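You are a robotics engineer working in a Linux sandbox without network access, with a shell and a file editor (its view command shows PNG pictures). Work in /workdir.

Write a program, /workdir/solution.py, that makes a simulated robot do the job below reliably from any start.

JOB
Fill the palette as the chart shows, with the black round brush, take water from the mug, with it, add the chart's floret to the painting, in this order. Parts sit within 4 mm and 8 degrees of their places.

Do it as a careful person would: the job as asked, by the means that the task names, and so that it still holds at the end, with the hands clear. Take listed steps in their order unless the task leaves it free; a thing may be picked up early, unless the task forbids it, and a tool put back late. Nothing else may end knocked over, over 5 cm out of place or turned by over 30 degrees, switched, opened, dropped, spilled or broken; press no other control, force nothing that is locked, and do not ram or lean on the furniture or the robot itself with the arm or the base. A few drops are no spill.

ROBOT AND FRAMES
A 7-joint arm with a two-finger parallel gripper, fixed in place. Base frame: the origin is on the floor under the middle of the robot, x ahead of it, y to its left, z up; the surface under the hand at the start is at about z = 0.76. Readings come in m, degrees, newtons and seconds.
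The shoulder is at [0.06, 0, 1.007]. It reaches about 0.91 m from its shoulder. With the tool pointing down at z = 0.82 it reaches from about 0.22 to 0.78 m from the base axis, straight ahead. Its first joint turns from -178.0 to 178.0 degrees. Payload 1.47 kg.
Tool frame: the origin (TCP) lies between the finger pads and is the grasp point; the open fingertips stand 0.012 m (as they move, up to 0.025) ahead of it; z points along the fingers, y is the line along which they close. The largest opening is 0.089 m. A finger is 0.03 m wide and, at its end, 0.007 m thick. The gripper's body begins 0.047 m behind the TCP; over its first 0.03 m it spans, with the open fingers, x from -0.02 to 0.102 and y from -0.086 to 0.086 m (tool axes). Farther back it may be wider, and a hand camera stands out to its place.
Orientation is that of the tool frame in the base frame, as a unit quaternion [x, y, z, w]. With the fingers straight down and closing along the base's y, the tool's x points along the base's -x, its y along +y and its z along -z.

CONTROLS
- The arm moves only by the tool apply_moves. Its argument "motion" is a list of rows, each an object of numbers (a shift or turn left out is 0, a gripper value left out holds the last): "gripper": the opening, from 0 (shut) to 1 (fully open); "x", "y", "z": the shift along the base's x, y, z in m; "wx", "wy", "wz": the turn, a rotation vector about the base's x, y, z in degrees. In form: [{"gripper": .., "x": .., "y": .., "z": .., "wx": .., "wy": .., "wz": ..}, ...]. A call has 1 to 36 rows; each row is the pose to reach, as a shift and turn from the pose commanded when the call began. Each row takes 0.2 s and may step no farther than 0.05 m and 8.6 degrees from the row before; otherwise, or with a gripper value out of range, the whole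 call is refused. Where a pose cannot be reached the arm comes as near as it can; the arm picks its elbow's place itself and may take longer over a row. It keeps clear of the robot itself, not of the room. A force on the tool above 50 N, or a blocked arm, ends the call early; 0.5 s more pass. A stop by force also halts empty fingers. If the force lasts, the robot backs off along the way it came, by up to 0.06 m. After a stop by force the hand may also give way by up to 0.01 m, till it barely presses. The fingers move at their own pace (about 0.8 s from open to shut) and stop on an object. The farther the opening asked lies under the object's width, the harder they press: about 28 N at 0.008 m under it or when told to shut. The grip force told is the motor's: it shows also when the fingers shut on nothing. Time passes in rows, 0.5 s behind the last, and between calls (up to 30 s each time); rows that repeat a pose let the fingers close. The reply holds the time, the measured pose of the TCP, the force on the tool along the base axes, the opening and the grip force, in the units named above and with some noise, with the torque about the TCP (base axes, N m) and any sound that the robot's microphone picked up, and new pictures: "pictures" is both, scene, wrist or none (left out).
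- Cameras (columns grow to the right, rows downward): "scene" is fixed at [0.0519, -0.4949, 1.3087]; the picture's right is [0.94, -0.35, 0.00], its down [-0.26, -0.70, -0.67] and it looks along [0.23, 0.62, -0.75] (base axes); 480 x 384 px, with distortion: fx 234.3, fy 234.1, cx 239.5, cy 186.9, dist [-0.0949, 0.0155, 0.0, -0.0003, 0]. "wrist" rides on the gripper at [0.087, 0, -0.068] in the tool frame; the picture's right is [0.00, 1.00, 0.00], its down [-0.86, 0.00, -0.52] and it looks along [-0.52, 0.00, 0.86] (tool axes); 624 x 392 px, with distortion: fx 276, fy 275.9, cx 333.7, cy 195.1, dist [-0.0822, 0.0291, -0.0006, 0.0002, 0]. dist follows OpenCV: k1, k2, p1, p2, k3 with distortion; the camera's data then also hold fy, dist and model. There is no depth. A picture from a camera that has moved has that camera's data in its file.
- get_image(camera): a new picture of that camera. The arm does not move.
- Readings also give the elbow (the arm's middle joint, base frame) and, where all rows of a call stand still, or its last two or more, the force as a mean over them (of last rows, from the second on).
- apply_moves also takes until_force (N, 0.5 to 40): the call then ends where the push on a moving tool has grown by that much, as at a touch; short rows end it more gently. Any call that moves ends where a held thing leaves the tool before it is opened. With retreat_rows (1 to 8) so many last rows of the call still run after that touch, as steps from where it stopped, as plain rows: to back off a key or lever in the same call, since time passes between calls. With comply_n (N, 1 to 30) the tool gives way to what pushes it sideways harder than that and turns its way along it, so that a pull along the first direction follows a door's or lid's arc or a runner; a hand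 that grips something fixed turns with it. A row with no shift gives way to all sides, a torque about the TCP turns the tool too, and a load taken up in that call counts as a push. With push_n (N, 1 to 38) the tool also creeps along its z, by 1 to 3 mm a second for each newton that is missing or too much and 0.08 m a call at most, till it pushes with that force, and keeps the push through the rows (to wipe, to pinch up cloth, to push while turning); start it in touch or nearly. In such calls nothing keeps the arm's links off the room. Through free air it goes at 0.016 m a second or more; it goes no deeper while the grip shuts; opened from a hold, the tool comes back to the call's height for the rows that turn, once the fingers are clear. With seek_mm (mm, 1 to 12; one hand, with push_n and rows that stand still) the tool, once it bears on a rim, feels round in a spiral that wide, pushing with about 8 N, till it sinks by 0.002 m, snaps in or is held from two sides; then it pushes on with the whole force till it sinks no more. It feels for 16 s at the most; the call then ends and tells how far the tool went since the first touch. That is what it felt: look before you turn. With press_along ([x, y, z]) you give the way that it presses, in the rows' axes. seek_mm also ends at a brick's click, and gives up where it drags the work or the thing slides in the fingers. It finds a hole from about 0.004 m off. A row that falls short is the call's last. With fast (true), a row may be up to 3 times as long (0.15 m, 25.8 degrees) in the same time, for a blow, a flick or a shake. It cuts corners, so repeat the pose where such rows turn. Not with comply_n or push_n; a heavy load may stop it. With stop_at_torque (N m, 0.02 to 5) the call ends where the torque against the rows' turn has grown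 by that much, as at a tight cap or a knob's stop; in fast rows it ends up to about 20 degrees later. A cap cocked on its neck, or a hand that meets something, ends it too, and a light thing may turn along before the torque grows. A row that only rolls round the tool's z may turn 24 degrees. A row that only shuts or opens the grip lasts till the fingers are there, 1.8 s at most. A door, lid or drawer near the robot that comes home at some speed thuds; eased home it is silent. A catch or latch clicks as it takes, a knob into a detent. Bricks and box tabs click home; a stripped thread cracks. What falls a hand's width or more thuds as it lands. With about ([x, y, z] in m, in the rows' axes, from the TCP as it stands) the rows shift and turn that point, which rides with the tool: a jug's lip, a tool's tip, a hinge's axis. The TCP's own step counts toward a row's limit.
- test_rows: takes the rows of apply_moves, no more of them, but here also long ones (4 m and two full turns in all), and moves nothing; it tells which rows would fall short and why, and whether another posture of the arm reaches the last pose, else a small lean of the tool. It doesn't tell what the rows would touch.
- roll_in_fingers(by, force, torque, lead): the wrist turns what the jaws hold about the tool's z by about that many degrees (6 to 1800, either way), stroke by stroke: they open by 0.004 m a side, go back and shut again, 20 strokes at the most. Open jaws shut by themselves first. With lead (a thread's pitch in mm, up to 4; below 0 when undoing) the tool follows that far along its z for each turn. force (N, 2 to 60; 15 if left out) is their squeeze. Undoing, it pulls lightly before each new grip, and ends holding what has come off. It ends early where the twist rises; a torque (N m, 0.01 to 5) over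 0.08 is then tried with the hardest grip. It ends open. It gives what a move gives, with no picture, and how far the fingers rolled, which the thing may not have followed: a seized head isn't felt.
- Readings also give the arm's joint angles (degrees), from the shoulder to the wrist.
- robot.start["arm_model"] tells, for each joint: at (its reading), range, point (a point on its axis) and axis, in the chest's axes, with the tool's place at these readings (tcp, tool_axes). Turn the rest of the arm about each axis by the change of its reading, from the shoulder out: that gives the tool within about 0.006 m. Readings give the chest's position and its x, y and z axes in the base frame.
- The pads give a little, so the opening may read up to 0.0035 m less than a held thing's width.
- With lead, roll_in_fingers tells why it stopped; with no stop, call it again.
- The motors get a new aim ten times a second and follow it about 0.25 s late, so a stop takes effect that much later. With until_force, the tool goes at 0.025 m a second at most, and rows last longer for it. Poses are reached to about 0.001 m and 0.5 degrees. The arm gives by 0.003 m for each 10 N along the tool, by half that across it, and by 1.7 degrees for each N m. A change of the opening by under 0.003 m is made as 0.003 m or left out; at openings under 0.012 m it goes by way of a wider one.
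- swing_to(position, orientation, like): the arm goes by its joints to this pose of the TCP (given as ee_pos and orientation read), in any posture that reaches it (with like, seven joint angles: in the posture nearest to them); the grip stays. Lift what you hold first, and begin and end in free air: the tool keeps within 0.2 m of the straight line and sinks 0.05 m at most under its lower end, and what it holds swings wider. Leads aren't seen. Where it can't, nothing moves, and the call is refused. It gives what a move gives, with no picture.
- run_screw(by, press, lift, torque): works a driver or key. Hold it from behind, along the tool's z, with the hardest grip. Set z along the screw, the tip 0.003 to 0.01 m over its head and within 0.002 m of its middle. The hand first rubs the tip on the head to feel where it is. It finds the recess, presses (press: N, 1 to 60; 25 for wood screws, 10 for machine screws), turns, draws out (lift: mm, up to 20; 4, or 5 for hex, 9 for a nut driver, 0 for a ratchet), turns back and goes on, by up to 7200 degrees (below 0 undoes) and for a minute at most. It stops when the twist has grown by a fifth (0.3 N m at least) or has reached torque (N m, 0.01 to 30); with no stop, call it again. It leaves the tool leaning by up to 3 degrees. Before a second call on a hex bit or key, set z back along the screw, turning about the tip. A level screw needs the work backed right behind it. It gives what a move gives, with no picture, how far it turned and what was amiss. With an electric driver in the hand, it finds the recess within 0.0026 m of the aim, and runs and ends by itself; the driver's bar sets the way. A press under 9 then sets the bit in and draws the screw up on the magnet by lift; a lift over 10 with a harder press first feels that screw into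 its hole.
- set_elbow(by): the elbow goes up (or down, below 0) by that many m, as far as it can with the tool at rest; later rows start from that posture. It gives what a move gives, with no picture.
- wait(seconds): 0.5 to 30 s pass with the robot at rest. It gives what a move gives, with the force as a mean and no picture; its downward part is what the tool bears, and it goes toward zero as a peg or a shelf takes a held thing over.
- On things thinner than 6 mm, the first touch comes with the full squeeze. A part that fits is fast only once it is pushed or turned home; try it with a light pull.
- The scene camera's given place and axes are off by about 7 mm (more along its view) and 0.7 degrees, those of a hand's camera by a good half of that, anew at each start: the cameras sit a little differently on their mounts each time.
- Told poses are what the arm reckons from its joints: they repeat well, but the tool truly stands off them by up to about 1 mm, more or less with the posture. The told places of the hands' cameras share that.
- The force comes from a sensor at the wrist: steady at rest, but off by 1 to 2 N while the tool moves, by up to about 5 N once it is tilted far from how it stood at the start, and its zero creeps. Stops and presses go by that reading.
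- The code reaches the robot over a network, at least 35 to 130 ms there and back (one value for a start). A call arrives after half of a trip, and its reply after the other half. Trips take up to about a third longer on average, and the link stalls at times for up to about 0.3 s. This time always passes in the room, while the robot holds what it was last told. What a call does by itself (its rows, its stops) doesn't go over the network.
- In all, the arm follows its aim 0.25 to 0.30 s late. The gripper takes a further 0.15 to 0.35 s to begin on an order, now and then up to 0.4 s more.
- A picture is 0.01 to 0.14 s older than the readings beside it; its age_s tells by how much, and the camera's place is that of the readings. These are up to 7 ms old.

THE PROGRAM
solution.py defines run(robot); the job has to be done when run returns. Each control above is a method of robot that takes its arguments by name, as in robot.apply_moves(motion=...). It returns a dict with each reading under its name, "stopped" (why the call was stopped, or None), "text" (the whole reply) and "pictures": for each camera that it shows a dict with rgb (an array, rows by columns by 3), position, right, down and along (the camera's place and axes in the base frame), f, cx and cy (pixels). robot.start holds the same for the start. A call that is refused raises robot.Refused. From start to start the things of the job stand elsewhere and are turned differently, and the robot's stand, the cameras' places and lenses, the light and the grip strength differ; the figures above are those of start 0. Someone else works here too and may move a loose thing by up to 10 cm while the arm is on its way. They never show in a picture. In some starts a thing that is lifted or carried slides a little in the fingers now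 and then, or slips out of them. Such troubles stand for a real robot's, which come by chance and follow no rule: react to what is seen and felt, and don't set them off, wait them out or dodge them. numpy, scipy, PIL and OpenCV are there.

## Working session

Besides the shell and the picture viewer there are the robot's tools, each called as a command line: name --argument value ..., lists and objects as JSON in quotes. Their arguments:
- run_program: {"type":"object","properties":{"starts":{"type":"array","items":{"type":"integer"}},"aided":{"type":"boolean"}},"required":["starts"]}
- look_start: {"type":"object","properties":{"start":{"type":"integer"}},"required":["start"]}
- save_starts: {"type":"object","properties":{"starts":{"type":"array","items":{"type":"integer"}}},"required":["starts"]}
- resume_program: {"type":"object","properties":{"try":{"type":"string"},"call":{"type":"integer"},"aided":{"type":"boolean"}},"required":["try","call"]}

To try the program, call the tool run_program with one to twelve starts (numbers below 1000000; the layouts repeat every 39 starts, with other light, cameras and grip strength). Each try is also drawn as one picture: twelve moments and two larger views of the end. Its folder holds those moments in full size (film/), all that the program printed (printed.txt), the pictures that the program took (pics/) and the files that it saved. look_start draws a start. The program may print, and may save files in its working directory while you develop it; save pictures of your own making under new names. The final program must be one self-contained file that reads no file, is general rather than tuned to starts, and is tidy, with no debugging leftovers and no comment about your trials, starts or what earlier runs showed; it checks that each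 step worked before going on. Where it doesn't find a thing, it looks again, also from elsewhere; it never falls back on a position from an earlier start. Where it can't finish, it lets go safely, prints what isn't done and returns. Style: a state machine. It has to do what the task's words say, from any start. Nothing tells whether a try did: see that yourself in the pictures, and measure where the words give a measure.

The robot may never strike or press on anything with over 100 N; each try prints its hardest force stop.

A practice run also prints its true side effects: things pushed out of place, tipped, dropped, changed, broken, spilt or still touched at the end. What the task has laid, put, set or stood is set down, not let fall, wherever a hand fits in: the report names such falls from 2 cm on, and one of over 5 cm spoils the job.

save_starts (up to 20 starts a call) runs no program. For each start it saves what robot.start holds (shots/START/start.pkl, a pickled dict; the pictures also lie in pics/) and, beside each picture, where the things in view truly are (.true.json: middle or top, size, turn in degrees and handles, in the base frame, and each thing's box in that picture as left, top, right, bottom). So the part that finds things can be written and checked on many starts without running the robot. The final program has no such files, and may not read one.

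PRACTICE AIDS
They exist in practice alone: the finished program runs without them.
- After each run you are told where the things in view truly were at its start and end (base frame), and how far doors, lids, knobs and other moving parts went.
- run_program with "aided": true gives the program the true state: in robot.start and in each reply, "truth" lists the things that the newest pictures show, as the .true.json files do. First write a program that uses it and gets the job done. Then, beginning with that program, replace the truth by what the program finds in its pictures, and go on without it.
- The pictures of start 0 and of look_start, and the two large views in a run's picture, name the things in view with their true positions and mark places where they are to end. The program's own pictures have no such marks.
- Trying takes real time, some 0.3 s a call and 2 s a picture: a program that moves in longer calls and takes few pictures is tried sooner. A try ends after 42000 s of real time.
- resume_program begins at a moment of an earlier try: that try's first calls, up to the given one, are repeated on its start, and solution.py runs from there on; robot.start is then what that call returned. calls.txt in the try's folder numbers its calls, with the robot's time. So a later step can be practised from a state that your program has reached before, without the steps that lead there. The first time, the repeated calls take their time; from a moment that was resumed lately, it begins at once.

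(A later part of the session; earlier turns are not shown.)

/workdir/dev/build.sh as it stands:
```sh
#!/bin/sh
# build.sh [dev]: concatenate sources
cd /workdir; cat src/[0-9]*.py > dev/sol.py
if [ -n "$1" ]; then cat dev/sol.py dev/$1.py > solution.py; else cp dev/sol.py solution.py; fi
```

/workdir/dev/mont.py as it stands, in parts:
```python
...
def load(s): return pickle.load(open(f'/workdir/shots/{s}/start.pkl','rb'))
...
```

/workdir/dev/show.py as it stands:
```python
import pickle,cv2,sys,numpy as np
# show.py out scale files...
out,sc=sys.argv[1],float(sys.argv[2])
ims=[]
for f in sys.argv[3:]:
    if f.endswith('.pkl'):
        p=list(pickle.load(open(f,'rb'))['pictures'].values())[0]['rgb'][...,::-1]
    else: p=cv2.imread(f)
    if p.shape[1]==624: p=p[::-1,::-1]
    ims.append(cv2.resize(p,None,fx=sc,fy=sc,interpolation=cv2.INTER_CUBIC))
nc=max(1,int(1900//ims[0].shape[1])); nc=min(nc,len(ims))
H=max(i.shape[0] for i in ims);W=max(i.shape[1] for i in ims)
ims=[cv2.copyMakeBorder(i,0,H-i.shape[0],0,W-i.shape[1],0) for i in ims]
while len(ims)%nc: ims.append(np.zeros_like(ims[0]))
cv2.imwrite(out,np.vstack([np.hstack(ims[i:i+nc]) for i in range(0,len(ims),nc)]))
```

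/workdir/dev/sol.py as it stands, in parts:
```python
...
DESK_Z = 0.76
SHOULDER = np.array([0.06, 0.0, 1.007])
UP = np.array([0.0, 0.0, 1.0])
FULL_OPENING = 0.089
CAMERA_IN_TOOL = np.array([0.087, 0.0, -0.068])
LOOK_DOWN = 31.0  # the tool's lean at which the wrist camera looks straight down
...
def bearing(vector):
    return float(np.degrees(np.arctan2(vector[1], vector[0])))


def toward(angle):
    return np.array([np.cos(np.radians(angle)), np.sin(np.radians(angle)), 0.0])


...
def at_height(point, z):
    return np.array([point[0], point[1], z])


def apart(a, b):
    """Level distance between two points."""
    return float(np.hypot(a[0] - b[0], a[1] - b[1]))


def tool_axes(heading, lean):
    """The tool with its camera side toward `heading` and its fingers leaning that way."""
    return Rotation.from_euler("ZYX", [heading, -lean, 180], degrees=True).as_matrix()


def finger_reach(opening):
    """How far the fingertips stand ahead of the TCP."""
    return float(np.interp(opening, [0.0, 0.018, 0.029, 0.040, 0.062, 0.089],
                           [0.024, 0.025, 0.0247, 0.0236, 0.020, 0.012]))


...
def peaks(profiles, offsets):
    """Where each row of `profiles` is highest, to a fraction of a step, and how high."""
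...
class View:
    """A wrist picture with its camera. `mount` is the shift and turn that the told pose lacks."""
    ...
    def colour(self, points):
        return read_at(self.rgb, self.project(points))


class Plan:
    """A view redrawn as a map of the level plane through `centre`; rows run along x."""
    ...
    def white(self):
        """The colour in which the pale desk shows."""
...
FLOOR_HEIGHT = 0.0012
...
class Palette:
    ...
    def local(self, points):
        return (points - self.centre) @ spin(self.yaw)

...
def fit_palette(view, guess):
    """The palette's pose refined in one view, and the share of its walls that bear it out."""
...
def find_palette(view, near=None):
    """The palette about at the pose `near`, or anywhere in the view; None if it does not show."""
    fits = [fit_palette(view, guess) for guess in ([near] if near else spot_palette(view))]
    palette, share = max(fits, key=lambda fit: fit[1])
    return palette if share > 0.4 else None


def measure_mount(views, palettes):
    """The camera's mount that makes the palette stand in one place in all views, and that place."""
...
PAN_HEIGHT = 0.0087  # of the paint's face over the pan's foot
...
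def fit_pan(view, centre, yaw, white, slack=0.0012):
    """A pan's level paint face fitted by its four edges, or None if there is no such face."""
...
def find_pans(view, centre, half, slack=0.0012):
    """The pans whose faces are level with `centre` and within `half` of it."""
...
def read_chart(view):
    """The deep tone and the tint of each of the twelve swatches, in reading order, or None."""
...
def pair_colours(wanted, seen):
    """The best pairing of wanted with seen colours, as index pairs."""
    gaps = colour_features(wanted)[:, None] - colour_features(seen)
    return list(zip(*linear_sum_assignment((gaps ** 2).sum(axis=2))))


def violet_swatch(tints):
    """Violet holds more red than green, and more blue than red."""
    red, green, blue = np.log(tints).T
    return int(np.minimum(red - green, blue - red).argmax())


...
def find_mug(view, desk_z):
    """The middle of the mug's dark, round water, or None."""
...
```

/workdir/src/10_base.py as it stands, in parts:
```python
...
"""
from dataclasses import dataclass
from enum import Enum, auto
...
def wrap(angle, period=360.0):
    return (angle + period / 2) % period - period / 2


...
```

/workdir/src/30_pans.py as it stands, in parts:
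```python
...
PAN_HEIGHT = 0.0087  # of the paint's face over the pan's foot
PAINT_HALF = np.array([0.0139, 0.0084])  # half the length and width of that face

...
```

View /workdir/v/a.png

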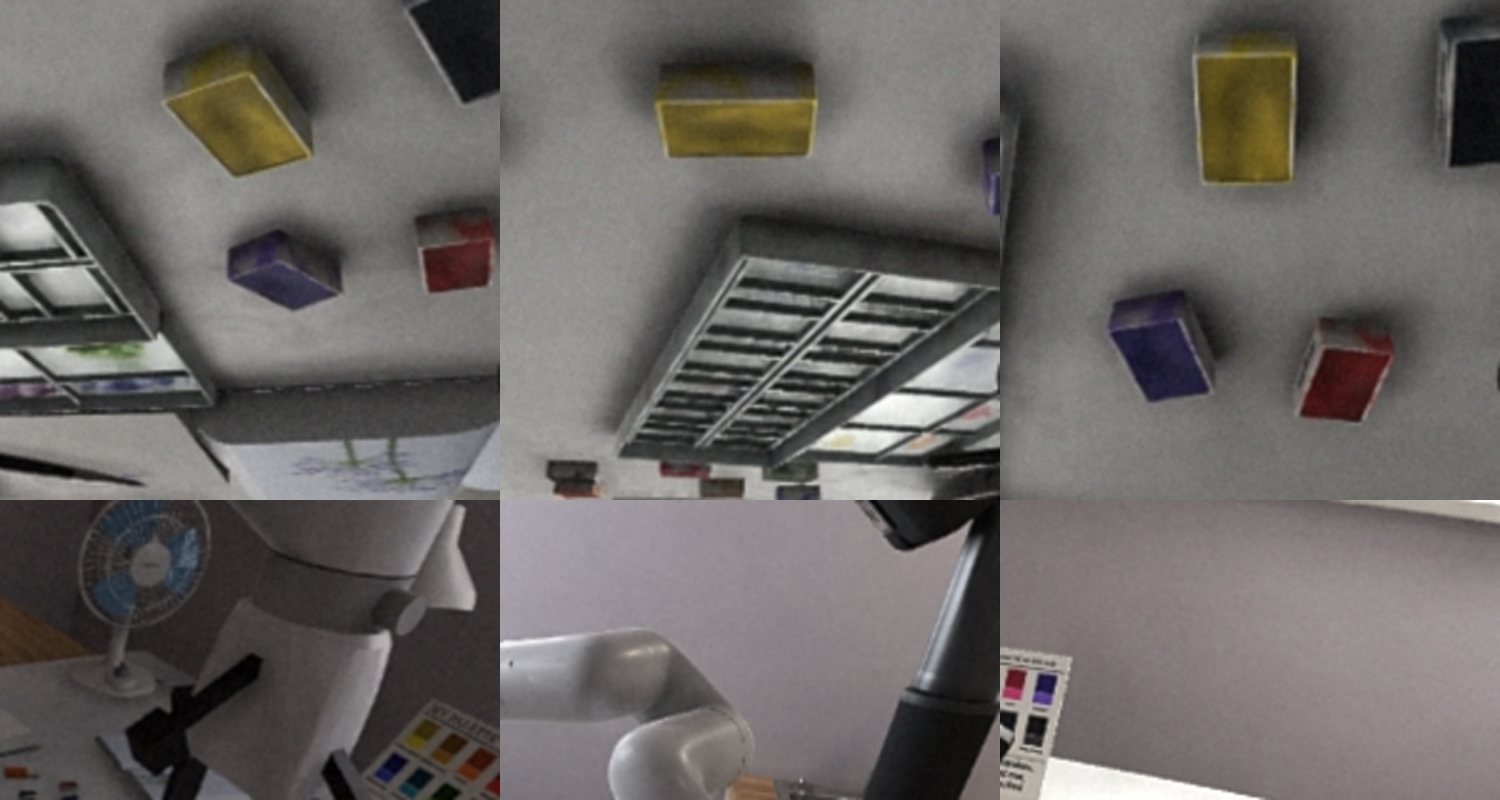

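```bash
cd /workdir && cat > src/70_arm.py <<'E'
# ---------------------------------------------------------------- the arm

WRIST_BEHIND_TCP = 0.243
WRIST_REACH = 0.705
ELBOW_UP = [0.0, 0.0, 0.0, 100.0, 0.0, 80.0, 0.0]
FINGER_HALF_WIDTH = 0.015


class Trouble(Exception):
    """A step did not work out."""


def reachable(tcp, axes):
    return np.linalg.norm(tcp - WRIST_BEHIND_TCP * axes[:, 2] - SHOULDER) < WRIST_REACH


def finger_drop(axes, opening):
    """How far the fingers' lowest corner lies under the TCP."""
    return FINGER_HALF_WIDTH * abs(axes[2, 0]) - finger_reach(opening) * axes[2, 2]


class Arm:
    """Moves in the base frame. `point` is the point of the tool frame that a move steers."""

    def __init__(self, robot):
        self.robot = robot
        self.mount = np.zeros(6)
        self.point = np.zeros(3)
        self._note(robot.start)

    def _note(self, reply):
        self.reply = reply
        self.tcp = np.array(reply["ee_pos"], float)
        self.axes = Rotation.from_quat(reply["orientation"]).as_matrix()
        self.opening = float(reply["opening"])

    @property
    def place(self):
        return self.tcp + self.axes @ self.point

    def _run(self, poses, opening=None, **options):
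        """Goes through TCP poses, one a row; tells whether something stopped the arm."""
        for first in range(0, len(poses), 36):
            rows = []
            for tcp, axes in poses[first:first + 36]:
                turn = Rotation.from_matrix(axes @ self.axes.T).as_rotvec(degrees=True)
                row = dict(zip(("x", "y", "z", "wx", "wy", "wz"), map(float, [*tcp - self.tcp, *turn])))
                if opening is not None:
                    row["gripper"] = opening / FULL_OPENING
                rows.append(row)
            self._note(self.robot.apply_moves(motion=rows, **options))
            if self.reply["stopped"]:
                return True
        return False

    def _path(self, stops, pace):
        """Evenly paced poses through (place, axes) stops; axes of None stay as they were."""
        poses, place, axes = [], self.place, self.axes
        for goal, goal_axes in stops:
            goal_axes = axes if goal_axes is None else goal_axes
            turn = Rotation.from_matrix(goal_axes @ axes.T).as_rotvec()
            way, angle = np.linalg.norm(goal - place), np.linalg.norm(turn)
            count = int(max(way / pace, (way + angle * np.linalg.norm(self.point)) / 0.045,
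                            np.degrees(angle) / 8)) + 1
            for share in np.arange(1, count + 1) / count:
                between = Rotation.from_rotvec(share * turn).as_matrix() @ axes
                poses.append((place + share * (goal - place) - between @ self.point, between))
            place, axes = goal, goal_axes
        return poses

    def move(self, *stops, pace=0.04, opening=None, look=False):
        """Goes through the stops and comes to rest; with `look`, gives the view from there."""
        poses = self._path(stops, pace) or [(self.tcp, self.axes)]
        if self._run(poses + poses[-1:], opening, pictures="wrist" if look else "none"):
            raise Trouble(f"a move was stopped ({self.reply['stopped']})")
        return View(self.reply, self.mount) if look else None

    def feel(self, goal, force=3.0, pace=0.0012):
        """Creeps toward `goal`; tells whether the tool met something on the way."""
        return self._run(self._path([(goal, None)], pace), until_force=force)

    def rise(self, z):
        """The stop straight over the tool at the height `z`, if it is still below that."""
        return at_height(self.place, max(z, self.place[2])), None

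    def set_opening(self, opening):
        self._run([(self.tcp, self.axes)] * 4, opening)

    def face_forward(self, tcp, axes):
        """Takes the posture, elbow up, in which all joints are far from their ends."""
        self._note(self.robot.swing_to(position=tcp.tolist(), like=ELBOW_UP,
                                       orientation=Rotation.from_matrix(axes).as_quat().tolist()))

    def look_at(self, target, distance, heading=0.0, lean=LOOK_DOWN, over=0.0):
        """The view of `target` from that far, or from as near to that as the arm reaches."""
        axes = tool_axes(heading, lean)
        sight = tool_axes(heading, lean - LOOK_DOWN)[:, 2]
        tcp = target - distance * sight - axes @ CAMERA_IN_TOOL
        while not reachable(tcp, axes):
            tcp = tcp - 0.005 * toward(bearing(tcp - SHOULDER))
        goal = tcp + axes @ self.point
        height = max(goal[2], over)
        return self.move(self.rise(height), (at_height(goal, height), axes), (goal, axes), look=True)


E
cat > dev/exp1.py <<'E'

import pickle
class Rec:
    def __init__(s,r):
        s.r=r; s.start=r.start; s.Refused=r.Refused; s.n=0; s.tag='x'
    def __getattr__(s,k):
        def f(**kw):
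            o=getattr(s.r,k)(**kw)
            if o.get('pictures'): pickle.dump(o,open(f'{s.n:03d}_{s.tag}.pkl','wb')); s.n+=1
            return o
        return f
def run(robot):
    np.set_printoptions(suppress=True,precision=4,linewidth=170)
    rec=Rec(robot); arm=Arm(rec)
    arm.face_forward(np.array([0.42,0,1.01]),tool_axes(0,LOOK_DOWN)); arm.set_opening(0.02)
    rec.tag='survey'; v=arm.look_at(np.array([0.50,0.04,DESK_Z]),0.36); pal=find_palette(v)
    rec.tag='chart'; v=arm.look_at(pal.place([0.36,-0.05,0.06]),0.36,pal.yaw,85); print(read_chart(v) is not None, arm.reply['joint angles'])
    rec.tag='far'; v=arm.look_at(pal.place([0.18,-0.08,0]),0.34,0); mug=find_mug(v,DESK_Z); print(mug)
    rec.tag='cal'; vs=[];ps=[]
    for h,l in ((0,45),(-65,0),(65,0),(0,0)):
        vs.append(arm.look_at(pal.centre,0.19,pal.yaw+h,l)); ps.append(find_palette(vs[-1],pal))
    print(ps, arm.reply['joint angles'])
    m,pal,play=measure_mount(vs,ps); arm.mount=m; print(m,pal,play)
    ax=tool_axes(pal.yaw,0)
    for p,l in ((pal.centre,0),(pal.place([-0.1,0,-0.0055]),0),(pal.place([-0.1,0,-0.0055]),10),(pal.place([-0.1,0,-0.0055]),22),(pal.place([-0.1,0,-0.0055]),40)):
        ax=tool_axes(pal.yaw,l); d=finger_drop(ax,0.02)
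        arm.move(arm.rise(0.82),(at_height(p,0.82),ax),(p+UP*(d+0.008),ax)); t=arm.feel(p+UP*(d-0.008)); print('touch',l,t,arm.tcp[2]-d,arm.reply['contact_force'],arm.opening)
    pans=[]
    for y in (0.16,-0.16):
        rec.tag='pans'; v=arm.look_at(pal.place([-0.02,y,0]),0.25); pans.append(max(find_pans(v,at_height(v.eye,pal.desk_z+PAN_HEIGHT),0.15),key=lambda p:p.centre[0]))
    for pan,slot,l in zip(pans,(1,8),(0,22)):
        ax=tool_axes(pan.yaw,l); arm.point=np.array([0,0,0.025-0.0052]) if l==0 else np.array([0,0,0.025-0.0003])
        rec.tag='hover'; v=arm.move(arm.rise(0.82),(pan.centre+UP*0.04,ax),opening=0.027,look=True)
        q=fit_pan(v,pan.centre,pan.yaw,Plan(v,pan.centre,0.05,0.002).white()); print(pan,q,arm.opening); pan=q or pan
        ax=tool_axes(pan.yaw,l); arm.move((pan.centre+UP*0.012,ax)); print(arm.feel(pan.centre,4,0.002),arm.place-pan.centre)
        arm.set_opening(0.013); rec.tag='grip'; arm.move(look=True); print(arm.opening,arm.reply['grip_force'],arm.reply['contact_force'])
        s=at_height(pal.slot(slot),pal.desk_z+FLOOR_HEIGHT+PAN_HEIGHT); ax=tool_axes(pal.yaw,l)
        rec.tag='held'; v=arm.move(arm.rise(s[2]+0.02),(s+UP*0.02,ax),(s+UP*0.009,ax),look=True,pace=0.03); print(fit_palette(v,pal),arm.opening,arm.place-s)
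        print(arm.feel(s-UP*0.002),arm.place-s,arm.reply['contact_force'])
        arm.set_opening(0.026); rec.tag='seated'; v=arm.move(arm.rise(s[2]+0.04),look=True)
        q=fit_pan(v,s,pal.yaw,Plan(v,s,0.05,0.002).white()); print(q,s,arm.reply['joint angles'])
E
sh dev/build.sh exp1
```

```text
(no output)
```

run_program --starts '[1]' --aided true

```text
start 1: the program crashed; ended at 0 s after 1 calls; force stops 0; side effects: none; picture: runs/008_start1/film.png
truly, at the start (base frame, m): lemon yellow paint pan middle [0.579, 0.175, 0.764], turned -90.0 degrees; yellow ochre paint pan middle [0.558, -0.224, 0.764], turned -112.0 degrees; orange paint pan middle [0.5, -0.247, 0.764], turned -119.0 degrees; scarlet paint pan middle [0.641, 0.211, 0.764], turned -95.0 degrees; rose paint pan middle [0.552, -0.165, 0.764], turned -89.0 degrees; violet paint pan middle [0.631, 0.171, 0.764], turned -89.0 degrees; ultramarine paint pan middle [0.619, -0.24, 0.764], turned -105.0 degrees; turquoise paint pan middle [0.478, 0.232, 0.764], turned -74.0 degrees; sap green paint pan middle [0.607, -0.16, 0.764], turned -92.0 degrees; burnt sienna paint pan middle [0.483, 0.181, 0.764], turned -95.0 degrees; blue grey paint pan middle [0.558, 0.218, 0.764], turned -99.0 degrees; lamp black paint pan middle [0.483, -0.163, 0.764], turned -84.0 degrees; black round brush middle [0.755, -0.056, 0.774], turned -57.0 degrees; marbled mug middle [0.765, -0.218, 0.812], turned -98.0 degrees; begun flower painting middle [0.799, -0.003, 0.769], its own corners [[0.728, 0.075, 0.769], [0.701, -0.041, 0.769], [0.871, -0.081, 0.769], [0.898, 0.035, 0.769]], 100% lying open; eraser middle [0.58, 0.27, 0.766], turned -20.0 degrees
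truly, at the end (base frame, m): lemon yellow paint pan middle [0.579, 0.175, 0.764], turned -90.0 degrees; yellow ochre paint pan middle [0.558, -0.224, 0.764], turned -112.0 degrees; orange paint pan middle [0.5, -0.247, 0.764], turned -119.0 degrees; scarlet paint pan middle [0.641, 0.211, 0.764], turned -95.0 degrees; rose paint pan middle [0.552, -0.165, 0.764], turned -89.0 degrees; violet paint pan middle [0.631, 0.171, 0.764], turned -89.0 degrees; ultramarine paint pan middle [0.619, -0.24, 0.764], turned -105.0 degrees; turquoise paint pan middle [0.478, 0.232, 0.764], turned -74.0 degrees; sap green paint pan middle [0.607, -0.16, 0.764], turned -92.0 degrees; burnt sienna paint pan middle [0.483, 0.181, 0.764], turned -95.0 degrees; blue grey paint pan middle [0.558, 0.218, 0.764], turned -99.0 degrees; lamp black paint pan middle [0.483, -0.163, 0.764], turned -84.0 degrees; black round brush middle [0.755, -0.056, 0.774], turned -57.0 degrees; marbled mug middle [0.765, -0.218, 0.812], turned -98.0 degrees; begun flower painting middle [0.799, -0.003, 0.769], its own corners [[0.728, 0.075, 0.769], [0.701, -0.041, 0.769], [0.871, -0.081, 0.769], [0.898, 0.035, 0.769]], 100% lying open; eraser middle [0.58, 0.27, 0.766], turned -20.0 degrees
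Traceback (most recent call last):
  File "solution.py", line 649, in run
    arm.face_forward(np.array([0.42,0,1.01]),tool_axes(0,LOOK_DOWN)); arm.set_opening(0.02)
    ~~~~~~~~~~~~~~~~^^^^^^^^^^^^^^^^^^^^^^^^^^^^^^^^^^^^^^^^^^^^^^^^
  File "solution.py", line 620, in face_forward
    self._note(self.robot.swing_to(position=tcp.tolist(), like=ELBOW_UP,
               ~~~~~~~~~~~~~~~~~~~^^^^^^^^^^^^^^^^^^^^^^^^^^^^^^^^^^^^^^
  File "solution.py", line 642, in f
    o=getattr(s.r,k)(**kw)
Refused: it found no way there; nothing moved
```

```bash
cd /workdir && python3 - <<'E'
import pickle,numpy as np
L=lambda f:pickle.load(open(f,'rb'))
for s in range(0,39,2):
    r=L(f'shots/{s}/start.pkl'); print(s,np.round(r['ee_pos'],2),np.round(r['orientation'],2),np.round(r['joint angles']).astype(int))
print([j['range'] for j in r['arm_model']['joints']] if 'joints' in r['arm_model'] else r['arm_model'])
E
```

```text
0 [ 0.39 -0.25  1.06] [0. 1. 0. 0.] [-39 -13   3 115   1  78 143]
2 [ 0.43 -0.18  1.08] [0. 1. 0. 0.] [-39 -13  11 112   2  81 152]
4 [ 0.46 -0.06  1.01] [0. 1. 0. 0.] [-95 -49  63 121  43  87 135]
6 [0.36 0.4  1.09] [0. 1. 0. 0.] [  53    4    0   93    0   84 -127]
8 [ 0.41 -0.34  1.07] [0. 1. 0. 0.] [-74   2  30  98  -1  80 137]
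10 [ 0.44 -0.14  0.99] [0. 1. 0. 0.] [-44 -14  22 126   6  67 155]
12 [ 0.49 -0.2   1.  ] [0. 1. 0. 0.] [-18   1  -7 111   0  68 155]
14 [0.39 0.36 1.05] [0. 1. 0. 0.] [  47    2    0  100    0   78 -132]
16 [0.35 0.12 1.06] [0. 1. 0. 0.] [  63  -38  -29  130  -18   85 -139]
18 [ 0.45 -0.11  1.  ] [0. 1. 0. 0.] [-42 -15  24 126   7  68 159]
20 [ 0.48 -0.01  1.06] [0. 1. 0. 0.] [  84  -40  -63  112  -35   89 -151]
22 [ 0.4  -0.28  1.1 ] [0. 1. 0. 0.] [-32  -7  -7 103  -1  83 142]
24 [ 0.47 -0.26  1.02] [0. 1. 0. 0.] [-29   1  -3 108   0  72 148]
26 [ 0.47 -0.17  1.09] [-0.  1.  0.  0.] [-47  -8  22 105   3  82 154]
28 [0.39 0.   1.04] [ 0.  1. -0.  0.] [  55  -40  -39  130  -24   84 -154]
30 [ 0.41 -0.06  1.06] [0. 1. 0. 0.] [-85 -47  50 122  34  92 136]
32 [ 0.45 -0.11  1.04] [0. 1. 0. 0.] [-43 -16  24 120   7  75 158]
34 [ 0.45 -0.29  1.03] [0. 1. 0. 0.] [-34   1  -3 106   0  73 143]
36 [ 0.47 -0.16  1.04] [0. 1. 0. 0.] [-58  -8  34 113   5  74 154]
38 [ 0.45 -0.09  1.01] [ 0.  1.  0. -0.] [-41 -16  25 124   7  70 161]
{'at': [-40.91, -15.58, 24.76, 124.14, 6.89, 70.3, 160.69], 'range': [[-175.0, 175.0], [-116.0, 118.0], [-175.0, 175.0], [-3.0, 181.0], [-175.0, 175.0], [-95.0, 178.0], [-175.0, 175.0]], 'point': [[0.06, 0.0, 0.0], [0.06, 0.0, 0.0], [0.0005, 0.0515, 0.2822], [0.0496, 0.0381, 0.295], [0.3815, -0.0683, 0.2514], [0.3815, -0.0683, 0.2514], [0.453, -0.0933, 0.1543]], 'axis': [[0.0, 0.0, 1.0], [0.6549, 0.7557, 0.0], [-0.2029, 0.1759, 0.9633], [0.2898, 0.9505, -0.1125], [0.888, -0.3108, -0.3388], [0.3305, 0.9438, 0.0004], [-0.0016, 0.001, -1.0]], 'slides': [False, False, False, False, False, False, False], 'tcp': [0.4528, -0.0931, 0.0045], 'tool_axes': [[-1.0, -0.0002, 0.0016], [-0.0002, 1.0, 0.001], [-0.0016, 0.001, -1.0]]}
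```

```bash
cd /workdir && python3 - <<'E'
s=open('src/70_arm.py').read()
a=s.index('    def face_forward'); b=s.index('    def look_at')
s=s[:a]+'''    def face_forward(self):
        """Unwinds the wrist till the camera is on the far side of the fingers."""
        heading = bearing(self.axes[:, 0])
        unwound = self.reply["joint angles"][6] - bearing(self.tcp)
        turn = unwound - wrap(heading + unwound)
        for share in (0.5, 1.0):
            self.move(self.rise(HOME[2]), (HOME, tool_axes(heading + share * turn, 0)))
        self.raise_elbow()

    def raise_elbow(self):
        """Takes, in free air, the posture in which all joints are far from their ends."""
        if abs(self.reply["joint angles"][2]) > 20:
            with suppress(self.robot.Refused):
                self._note(self.robot.swing_to(position=self.tcp.tolist(), like=ELBOW_UP,
                                               orientation=self.reply["orientation"]))

'''+s[b:]
s=s.replace("ELBOW_UP = [","HOME = np.array([0.46, 0.0, 1.0])\nELBOW_UP = [")
open('src/70_arm.py','w').write(s)
s=open('src/10_base.py').read()
s=s.replace("from dataclasses","from contextlib import suppress\nfrom dataclasses")
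open('src/10_base.py','w').write(s)
s=open('dev/exp1.py').read()
s=s.replace("arm.face_forward(np.array([0.42,0,1.01]),tool_axes(0,LOOK_DOWN));","arm.face_forward(); print(arm.reply['joint angles']);")
open('dev/exp1.py','w').write(s)
E
sh dev/build.sh exp1
```

```text
(no output)
```

run_program --starts '[1]' --aided true

```text
start 1: the program ran to its end; ended at 95 s after 40 calls; force stops 0; side effects: none; picture: runs/009_start1/film.png
truly, at the start (base frame, m): lemon yellow paint pan middle [0.579, 0.175, 0.764], turned -90.0 degrees; yellow ochre paint pan middle [0.558, -0.224, 0.764], turned -112.0 degrees; orange paint pan middle [0.5, -0.247, 0.764], turned -119.0 degrees; scarlet paint pan middle [0.641, 0.211, 0.764], turned -95.0 degrees; rose paint pan middle [0.552, -0.165, 0.764], turned -89.0 degrees; violet paint pan middle [0.631, 0.171, 0.764], turned -89.0 degrees; ultramarine paint pan middle [0.619, -0.24, 0.764], turned -105.0 degrees; turquoise paint pan middle [0.478, 0.232, 0.764], turned -74.0 degrees; sap green paint pan middle [0.607, -0.16, 0.764], turned -92.0 degrees; burnt sienna paint pan middle [0.483, 0.181, 0.764], turned -95.0 degrees; blue grey paint pan middle [0.558, 0.218, 0.764], turned -99.0 degrees; lamp black paint pan middle [0.483, -0.163, 0.764], turned -84.0 degrees; black round brush middle [0.755, -0.056, 0.774], turned -57.0 degrees; marbled mug middle [0.765, -0.218, 0.812], turned -98.0 degrees; begun flower painting middle [0.799, -0.003, 0.769], its own corners [[0.728, 0.075, 0.769], [0.701, -0.041, 0.769], [0.871, -0.081, 0.769], [0.898, 0.035, 0.769]], 100% lying open; eraser middle [0.58, 0.27, 0.766], turned -20.0 degrees
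truly, at the end (base frame, m): lemon yellow paint pan middle [0.579, 0.175, 0.764], turned -90.0 degrees; yellow ochre paint pan middle [0.558, -0.224, 0.764], turned -112.0 degrees; orange paint pan middle [0.5, -0.247, 0.764], turned -119.0 degrees; scarlet paint pan middle [0.642, 0.214, 0.764], turned -95.0 degrees; rose paint pan middle [0.552, -0.165, 0.764], turned -89.0 degrees; violet paint pan middle [0.631, 0.171, 0.764], turned -89.0 degrees; ultramarine paint pan middle [0.559, 0.025, 0.766], turned -100.0 degrees; turquoise paint pan middle [0.478, 0.232, 0.764], turned -74.0 degrees; sap green paint pan middle [0.607, -0.16, 0.764], turned -92.0 degrees; burnt sienna paint pan middle [0.483, 0.181, 0.764], turned -95.0 degrees; blue grey paint pan middle [0.558, 0.218, 0.764], turned -99.0 degrees; lamp black paint pan middle [0.483, -0.163, 0.764], turned -84.0 degrees; black round brush middle [0.755, -0.056, 0.774], turned -57.0 degrees; marbled mug middle [0.765, -0.218, 0.812], turned -98.0 degrees; begun flower painting middle [0.799, -0.003, 0.769], its own corners [[0.728, 0.075, 0.769], [0.701, -0.041, 0.769], [0.871, -0.081, 0.769], [0.898, 0.035, 0.769]], 100% lying open; folding palette middle [0.575, 0.003, 0.766], turned -101.0 degrees
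[5.0, -14.3, -4.4, 126.3, -1.2, 68.1, 1.2]
True [-36.1, 46.8, 39.4, 126.4, 6.4, -73.3, -29.0]
[ 0.7671 -0.2092  0.833 ]
[Palette(centre=array([ 0.5731, -0.0009,  0.7661]), yaw=-11.212018332955465), Palette(centre=array([0.5728, 0.0023, 0.766 ]), yaw=-11.01683077715436), Palette(centre=array([0.5734, 0.    , 0.7663]), yaw=-10.98920351785889), Palette(centre=array([0.5727, 0.0008, 0.7662]), yaw=-10.989175140340905)] [35.8, 21.8, -39.2, 112.8, 17.2, 51.3, -1.3]
[ 0.0005 -0.0007 -0.0014 -0.0018 -0.0067  0.0026] Palette(centre=array([0.5736, 0.0011, 0.7672]), yaw=-11.2974994421544) 0.0010608299071800942
touch 0 True 0.7659545454545456 [0.0, 0.1, 0.4] 0.0205
touch 0 True 0.7604545454545455 [0.0, -0.1, 0.4] 0.0201
touch 10 True 0.7605288002962187 [0.3, 0.1, 0.3] 0.0205
touch 22 True 0.7601518783993862 [-0.3, 0.4, 0.4] 0.0201
touch 40 True 0.7605488590190794 [-0.7, 0.2, 0.0] 0.0201
Pan(centre=array([0.6412, 0.2076, 0.7704]), yaw=np.float64(-4.693125343921395), colour=array([0.5558, 0.1578, 0.1601], dtype=float32), half=array([0.0133, 0.0078])) Pan(centre=array([0.6414, 0.2085, 0.7704]), yaw=np.float64(-4.964986338128824), colour=array([0.5411, 0.1509, 0.149 ], dtype=float32), half=array([0.0134, 0.0081])) 0.0274
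False [0.0002 0.0001 0.0004]
0.0133 0.2 [-0.5, 0.0, 3.5]
(Palette(centre=array([0.5736, 0.001 , 0.7661]), yaw=-11.291597855770867), np.float64(0.7282229965156795)) 0.0137 [-0.0008 -0.0007  0.006 ]
False [-0.      0.0002 -0.0011] [0.3, 0.2, -0.1]
None [0.6039 0.0539 0.7716] [138.9, -37.5, -125.5, 106.6, -37.3, 55.9, 41.8]
Pan(centre=array([ 0.6167, -0.2411,  0.7704]), yaw=np.float64(-15.263360001562035), colour=array([0.2212, 0.2268, 0.4847], dtype=float32), half=array([0.0132, 0.0078])) Pan(centre=array([ 0.6182, -0.2416,  0.7704]), yaw=np.float64(-15.13528569342536), colour=array([0.1623, 0.1658, 0.457 ], dtype=float32), half=array([0.0134, 0.0081])) 0.0255
False [-0.0001 -0.0002  0.0001]
0.0194 15.7 [-0.5, 0.5, -0.3]
(Palette(centre=array([0.5736, 0.0004, 0.7658]), yaw=-11.341775629122294), np.float64(0.93646408839779)) 0.0194 [-0.0001  0.0001  0.0089]
True [ 0.0001 -0.      0.0012] [0.0, 0.6, 0.0]
Pan(centre=array([0.5583, 0.0228, 0.7716]), yaw=np.float64(-9.879362198885005), colour=array([0.192 , 0.1936, 0.5157], dtype=float32), half=array([0.0135, 0.0081])) [0.5583 0.0237 0.7716] [126.4, -13.4, -126.1, 138.2, -51.4, 18.1, 56.4]
```

```bash
cd /workdir && ls runs/009_start1; python3 dev/show.py v/a.png 1 runs/009_start1/00[0-2]_*.pkl runs/009_start1/009_*.pkl runs/009_start1/01[0-1]_*.pkl runs/009_start1/01[3-5]_*.pkl
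```

```text
000_survey.pkl
001_chart.pkl
002_far.pkl
003_cal.pkl
004_cal.pkl
005_cal.pkl
006_cal.pkl
007_pans.pkl
008_pans.pkl
009_hover.pkl
010_grip.pkl
011_held.pkl
012_seated.pkl
013_hover.pkl
014_grip.pkl
015_held.pkl
016_seated.pkl
calls.txt
film
film.png
pics
printed.txt
solution.py
```

View /workdir/v/a.png

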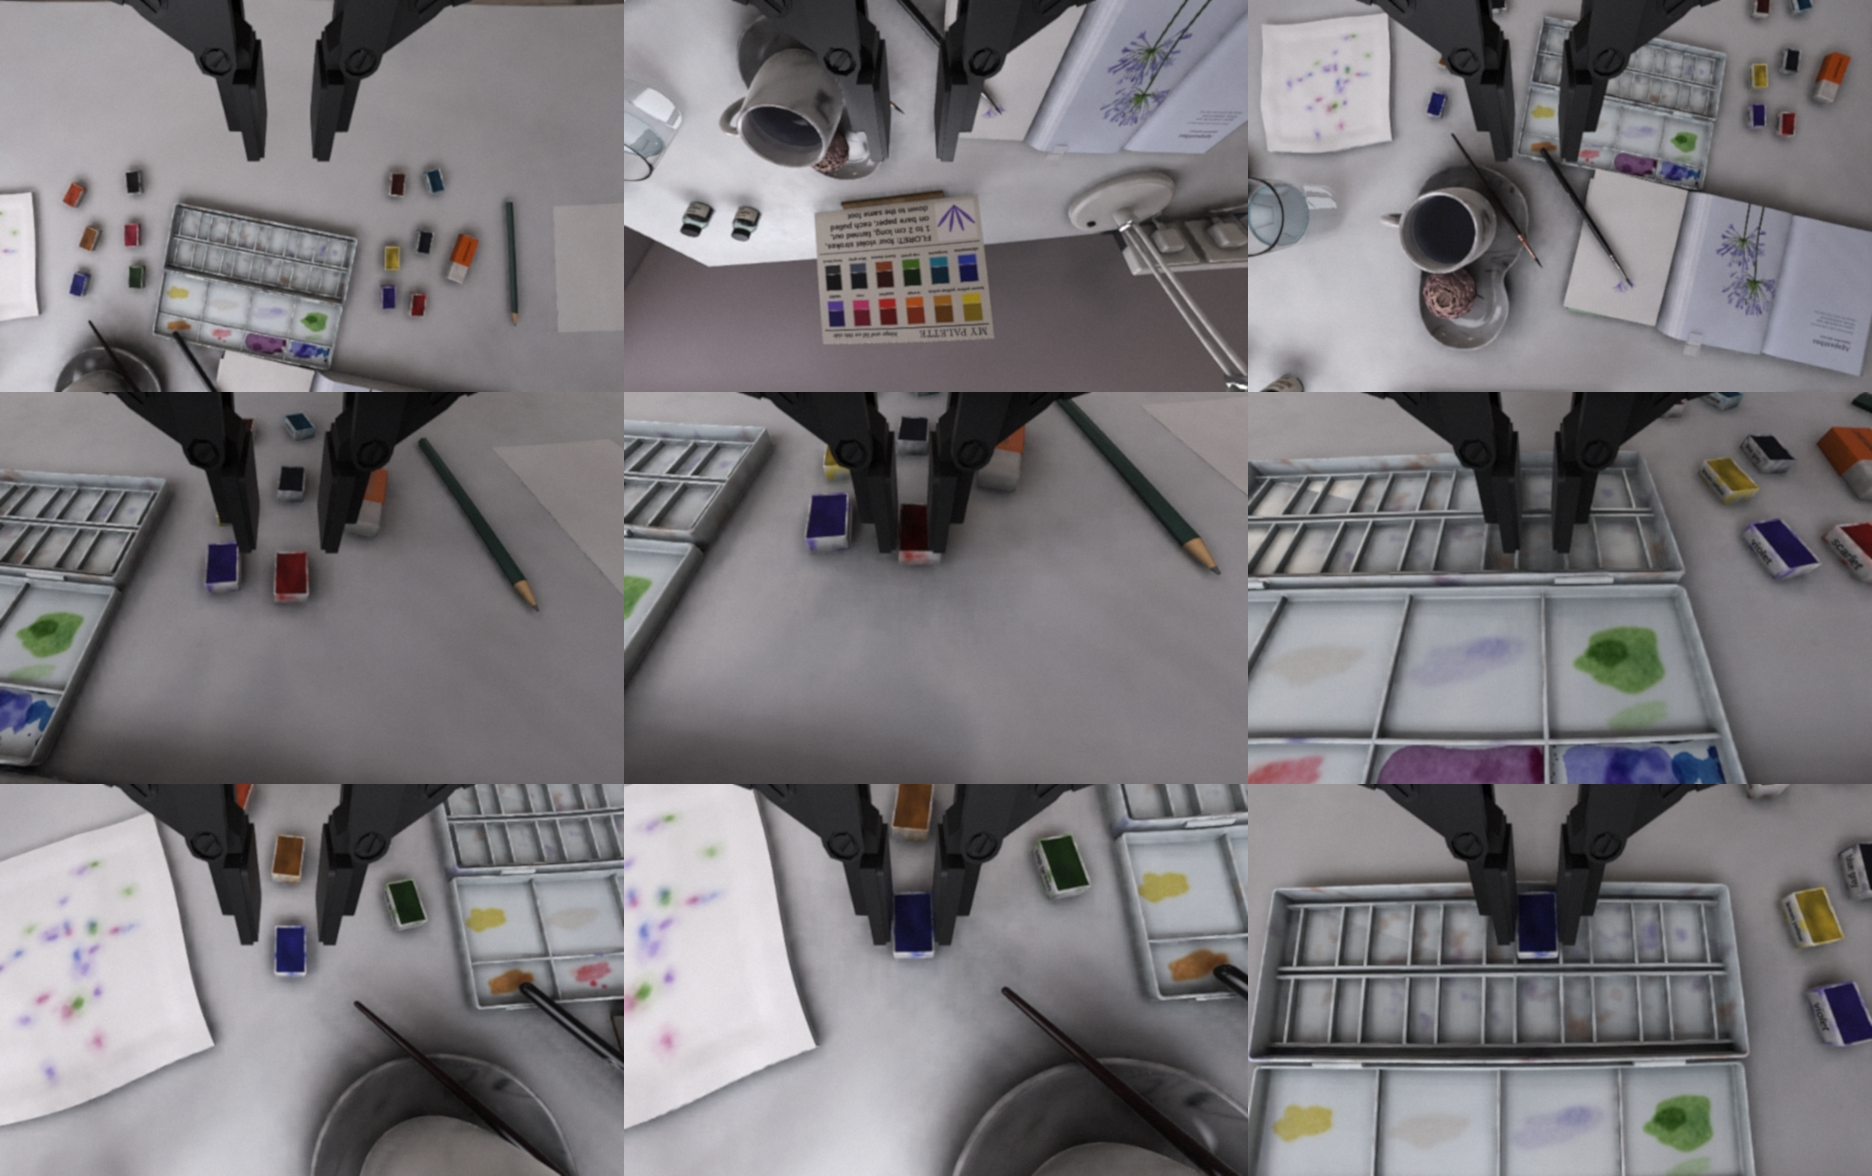

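```bash
cd /workdir && sed -n 24,32p runs/009_start1/calls.txt | cut -c1-220; python3 - <<'E'
import pickle,cv2,numpy as np,glob
L=lambda f:pickle.load(open(f,'rb'))
ims=[]
for n in (9,10,14):
    r=L(glob.glob(f'runs/009_start1/{n:03d}_*.pkl')[0]); print(r['t'],r['ee_pos'],r['orientation'],r['opening'],r['grip_force'],r['contact_force'],r['ft_torque'],[t for t in r['truth'] if 'scarlet' in t['name'] or 'folding' in t['name']])
    ims.append(cv2.resize((255*(r['pictures']['wrist']['rgb'][170:300,284:384,::-1]/160.)**0.6).clip(0,255).astype(np.uint8),None,fx=5,fy=5,interpolation=cv2.INTER_CUBIC))
cv2.imwrite('v/a.png',np.hstack(ims))
E
```

```text
24 64.5 s apply_moves
25 66.5 s apply_moves
26 69.1 s apply_moves
27 70.2 s apply_moves
28 72.6 s apply_moves
29 74.7 s apply_moves
30 76.5 s apply_moves
31 77.8 s apply_moves
32 80.5 s apply_moves
63.4 [0.6413, 0.2081, 0.8296] [0.999, -0.039, 0.001, 0.001] 0.0274 0.0 [0.3, 0.0, -0.4] [-0.01, 0.01, 0.0] [{'name': 'scarlet paint pan', 'centre': [0.641, 0.211, 0.764], 'size': [0.019, 0.03, 0.009], 'yaw': -95.0, 'tilt': 0, 'foot_top_z': [0.76, 0.769]}]
70.2 [0.6421, 0.2089, 0.7924] [0.999, -0.043, 0.0, -0.004] 0.0133 0.2 [-0.5, 0.0, 3.5] [-0.03, 0.08, 0.02] [{'name': 'scarlet paint pan', 'centre': [0.642, 0.214, 0.764], 'size': [0.019, 0.03, 0.009], 'yaw': -95.0, 'tilt': 0, 'foot_top_z': [0.76, 0.769]}]
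86.3 [0.6092, -0.2394, 0.7935] [0.973, -0.128, 0.19, 0.026] 0.0194 15.7 [-0.5, 0.5, -0.3] [-0.08, -0.11, -0.02] [{'name': 'scarlet paint pan', 'centre': [0.642, 0.214, 0.764], 'size': [0.019, 0.03, 0.009], 'yaw': -95.0, 'tilt': 0, 'foot_top_z': [0.76, 0.769]}]
```

View /workdir/v/a.png

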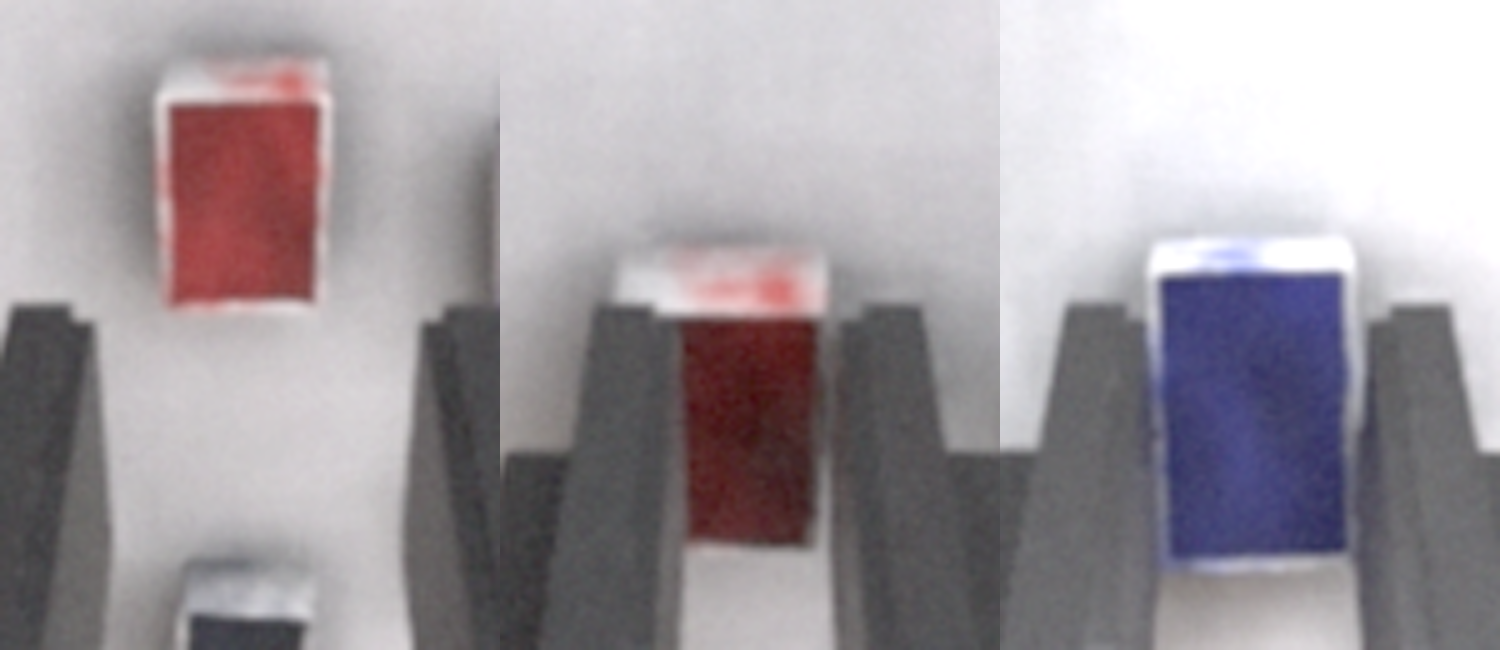

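```bash
cd /workdir
python3 - <<'E'
s=open('src/30_pans.py').read()
s=s.replace("[0.0139, 0.0084]","[0.0136, 0.0081]")
s+='''def pan_slide(view, centre, yaw):
    """How far a pan in the fingers lies ahead of `centre`, by each end of its face; or None."""
    across = centre + np.linspace(-0.005, 0.005, 9)[:, None] * toward(yaw + 90)
    offsets = np.arange(0.004, 0.024, 0.0002)
    slides = []
    for end in (1, -1):
        shade = view.colour(across + (end * offsets)[:, None, None] * toward(yaw)).mean(axis=1)
        paler = np.sqrt(shade[:, shade[0].argmin()] / np.median(view.grey))
        place, rise = peaks((paler[6:] - paler[:-6])[None], offsets[3:-3])
        if rise[0] < 0.06:
            return None
        slides.append(end * (place[0] - PAINT_HALF[0]))
    return np.array(slides)


'''
open('src/30_pans.py','w').write(s)
E
cat > src/80_job.py <<'E'
# ---------------------------------------------------------------- the job

PAN_LEAN = 20.0  # keeps the hand's body over the mug's rim, and the held pan in full view
PAN_OPENING = 0.027
PAN_SQUEEZE = 0.013
PAN_GRIP_DEPTH = 0.0065  # of the fingers' lowest corner under the paint's face
PAN_GRIP_BACK = 0.008  # of that corner behind the pan's middle
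FINGER_CORNER = np.array([-FINGER_HALF_WIDTH, 0.0, 0.025])
HOVER = 0.045  # of the fingers over the desk, between pans
OVER_ALL = 0.14  # a height over the desk that clears the mug and the glass


class State(Enum):
    FIND_PALETTE = auto()
    MEASURE_CAMERA = auto()
    READ_CHART = auto()
    FIND_PANS = auto()
    GRIP_PAN = auto()
    SEAT_PAN = auto()
    RETREAT = auto()
    DONE = auto()


class Job:
    """Each state is the method of its name; it gives the next state or raises Trouble."""

    def __init__(self, robot):
        self.arm = Arm(robot)
        self.palette = None
        self.desk_z = DESK_Z
        self.tones = None
        self.violet = None
        self.loose = {}
        self.slot = None

    def find_palette(self):
        arm = self.arm
        arm.face_forward()
        arm.set_opening(PAN_SQUEEZE)
        for x, y in ((0.5, 0.04), (0.55, 0.25), (0.55, -0.2), (0.7, 0.0), (0.38, 0.0)):
            self.palette = find_palette(arm.look_at(np.array([x, y, DESK_Z]), 0.35))
            if self.palette:
                return State.MEASURE_CAMERA
        raise Trouble("the palette is not to be seen")

    def measure_camera(self):
        arm = self.arm
        views, palettes = [], []
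        for turn, lean in ((0, 40), (-65, 0), (65, 0), (0, PAN_LEAN)):
            views.append(arm.look_at(self.palette.centre, 0.19, self.palette.yaw + turn, lean))
            palettes.append(find_palette(views[-1], self.palette))
            if palettes[-1] is None:
                raise Trouble("the palette is not where it was")
        mount, palette, play = measure_mount(views, palettes)
        if play > 0.0025:
            raise Trouble("the views of the palette disagree")
        arm.mount, arm.point = mount, FINGER_CORNER
        rail = palette.place([-0.0023, 0.0, 0.0])
        arm.move((rail + 0.007 * UP, tool_axes(palette.yaw, PAN_LEAN)))
        if not arm.feel(rail - 0.006 * UP):
            raise Trouble("the palette is not to be felt")
        self.palette = Palette(at_height(palette.centre, arm.place[2]), palette.yaw)
        self.desk_z = self.palette.desk_z
        LOG('cal', mount * 1e3, palette, play, arm.place[2])
        arm.mount[:3] += (arm.place[2] - palette.centre[2]) * views[-1].told_axes[2]
        return State.READ_CHART

    def read_chart(self):
        for turn, distance in ((-8, 0.36), (-30, 0.36), (20, 0.36), (-8, 0.44)):
            heading = self.palette.yaw + turn
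            target = self.palette.centre + 0.36 * toward(heading) + 0.06 * UP
            swatches = read_chart(self.arm.look_at(target, distance, heading, 80))
            if swatches:
                self.tones, self.violet = swatches[0], violet_swatch(swatches[1])
                return State.FIND_PANS
        raise Trouble("the chart is not to be read")

    def seated(self, slot, pan):
        return (apart(pan.centre, self.palette.slot(slot)) < 0.003
                and abs(wrap(pan.yaw - self.palette.yaw, 180)) < 7)

    def find_pans(self):
        arm, sightings = self.arm, []
        spots = ((-0.06, 0), (-0.07, 0.17), (-0.05, -0.17), (-0.17, -0.12), (-0.17, 0.12),
                 (0.05, 0.25), (0.05, -0.2))
        for count, (x, y) in enumerate(spots, start=1):
            view = arm.look_at(self.palette.place([x, y, 0]), 0.28)
            if count == 1:
                palette = find_palette(view, self.palette) or find_palette(view)
                if palette is None:
                    raise Trouble("the palette is out of sight")
                self.palette = Palette(at_height(palette.centre, self.palette.centre[2]), palette.yaw)
                arm.raise_elbow()
            for pan in find_pans(view, at_height(view.eye, self.desk_z + PAN_HEIGHT), (0.22, 0.3)):
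                same = [seen for seen in sightings if apart(seen[0].centre, pan.centre) < 0.008]
                if same:
                    same[0].append(pan)
                else:
                    sightings.append([pan])
            if len(sightings) < len(self.tones):
                continue
            colours = [np.mean([pan.colour for pan in seen], axis=0) for seen in sightings]
            pans = {slot: sightings[index][0] for slot, index in pair_colours(self.tones, colours)}
            self.loose = {slot: pan for slot, pan in pans.items() if not self.seated(slot, pan)}
            LOG('pans', count, len(sightings), list(self.loose))
            if not self.loose:
                return State.RETREAT
            if count >= 3:
                return State.GRIP_PAN
        raise Trouble("some pans are not to be seen")

    def grip_pan(self):
        arm = self.arm
        if not self.loose:
            return State.FIND_PANS
        self.slot = min(self.loose)
        pan = self.loose.pop(self.slot)
        axes = tool_axes(pan.yaw, PAN_LEAN)
        arm.point = FINGER_CORNER + (PAN_GRIP_BACK * toward(pan.yaw) + PAN_GRIP_DEPTH * UP) @ axes
        view = arm.move(arm.rise(self.desk_z + HOVER), (at_height(pan.centre, self.desk_z + HOVER), axes),
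                        opening=PAN_OPENING, look=True)
        pan = fit_pan(view, pan.centre, pan.yaw, Plan(view, pan.centre, 0.05, 0.002).white())
        if pan is None:
            raise Trouble("the pan is not where it was")
        arm.move((pan.centre + 0.010 * UP, tool_axes(pan.yaw, PAN_LEAN)))
        arm.feel(pan.centre - 0.006 * UP)
        LOG('touch', self.slot, (arm.place - pan.centre) * 1e3)
        if arm.place[2] > pan.centre[2]:
            raise Trouble("the fingers do not get down beside the pan")
        arm.move((at_height(pan.centre, arm.place[2] + PAN_HEIGHT - PAN_GRIP_DEPTH), None))
        arm.set_opening(PAN_SQUEEZE)
        if not 0.0155 < arm.opening < 0.022:
            raise Trouble("the fingers missed the pan")
        return State.SEAT_PAN

    def seat_pan(self):
        arm = self.arm
        seat = self.palette.slot(self.slot) + PAN_GRIP_DEPTH * UP
        carry = self.desk_z + 0.027
        view = arm.move(arm.rise(carry), (at_height(seat, carry), tool_axes(self.palette.yaw, PAN_LEAN)),
                        (seat + 0.008 * UP, None), pace=0.03, look=True)
        if arm.opening < 0.0155:
            raise Trouble("the pan slipped out of the fingers")
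        palette = find_palette(view, self.palette)
        slide = pan_slide(view, arm.place, self.palette.yaw)
        LOG('held', arm.opening, slide if slide is None else slide * 1e3, palette and (palette.centre - self.palette.centre) * 1e3)
        if palette is None or slide is None:
            raise Trouble("the pan or the palette moved")
        seat = at_height(palette.slot(self.slot), seat[2])
        goal = seat - slide.mean() * toward(palette.yaw)
        arm.move((goal + 0.006 * UP, tool_axes(palette.yaw, PAN_LEAN)))
        arm.feel(goal - 0.003 * UP)
        LOG('seat', (arm.place - goal) * 1e3)
        arm.set_opening(PAN_OPENING)
        view = arm.move(arm.rise(self.desk_z + HOVER), look=True)
        face = at_height(seat, self.desk_z + FLOOR_HEIGHT + PAN_HEIGHT)
        pan = fit_pan(view, face, palette.yaw, Plan(view, face, 0.05, 0.002).white())
        LOG('seated', pan and (palette.local(pan.centre) - palette.local(face)) * 1e3, pan and pan.yaw - palette.yaw, arm.reply['joint angles'])
        if pan is None or not self.seated(self.slot, pan):
            raise Trouble("the pan does not sit in its slot")
        return State.GRIP_PAN

    def retreat(self):
        self.arm.move(self.arm.rise(self.desk_z + OVER_ALL))
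        return State.DONE


def run(robot):
    job, state = Job(robot), State.FIND_PALETTE
    troubles = 0
    while state is not State.DONE:
        try:
            state = getattr(job, state.name.lower())()
        except Trouble as trouble:
            print(f"{state.name}: {trouble}")
            troubles += 1
            state = State.FIND_PANS if troubles < 8 and state is not State.FIND_PANS else State.RETREAT
E
cat > dev/rec.py <<'E'

import pickle, sys
np.set_printoptions(suppress=True,precision=2,linewidth=170)
_log=open('log.txt','w'); _n=[0,0]
def LOG(*a): print(f'[{_n[0]},{_n[1]}]',*a,file=_log,flush=True)
class Rec:
    def __init__(s,r):
        s.r=r; s.start=r.start; s.Refused=r.Refused
    def __getattr__(s,k):
        def f(**kw):
            _n[1]+=1
            o=getattr(s.r,k)(**kw)
            if o.get('pictures'):
                fr=sys._getframe(); tag='x'
                while fr:
                    if fr.f_code.co_name.upper() in State.__members__: tag=fr.f_code.co_name
                    fr=fr.f_back
                _n[0]+=1; pickle.dump(o,open(f'{_n[0]:03d}_{tag}.pkl','wb'))
            return o
        return f
_run=run; _print=print
def print(*a,**k):
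    if not k: LOG('PRINT',*a); _print(f'[{_n[0]}]',*a)
    else: _print(*a,**k)
def run(robot): _run(Rec(robot))
E
sh dev/build.sh rec; df -h /workdir | tail -1
```

```text
/dev/vda        252G  1.7G   80G   3% /
```

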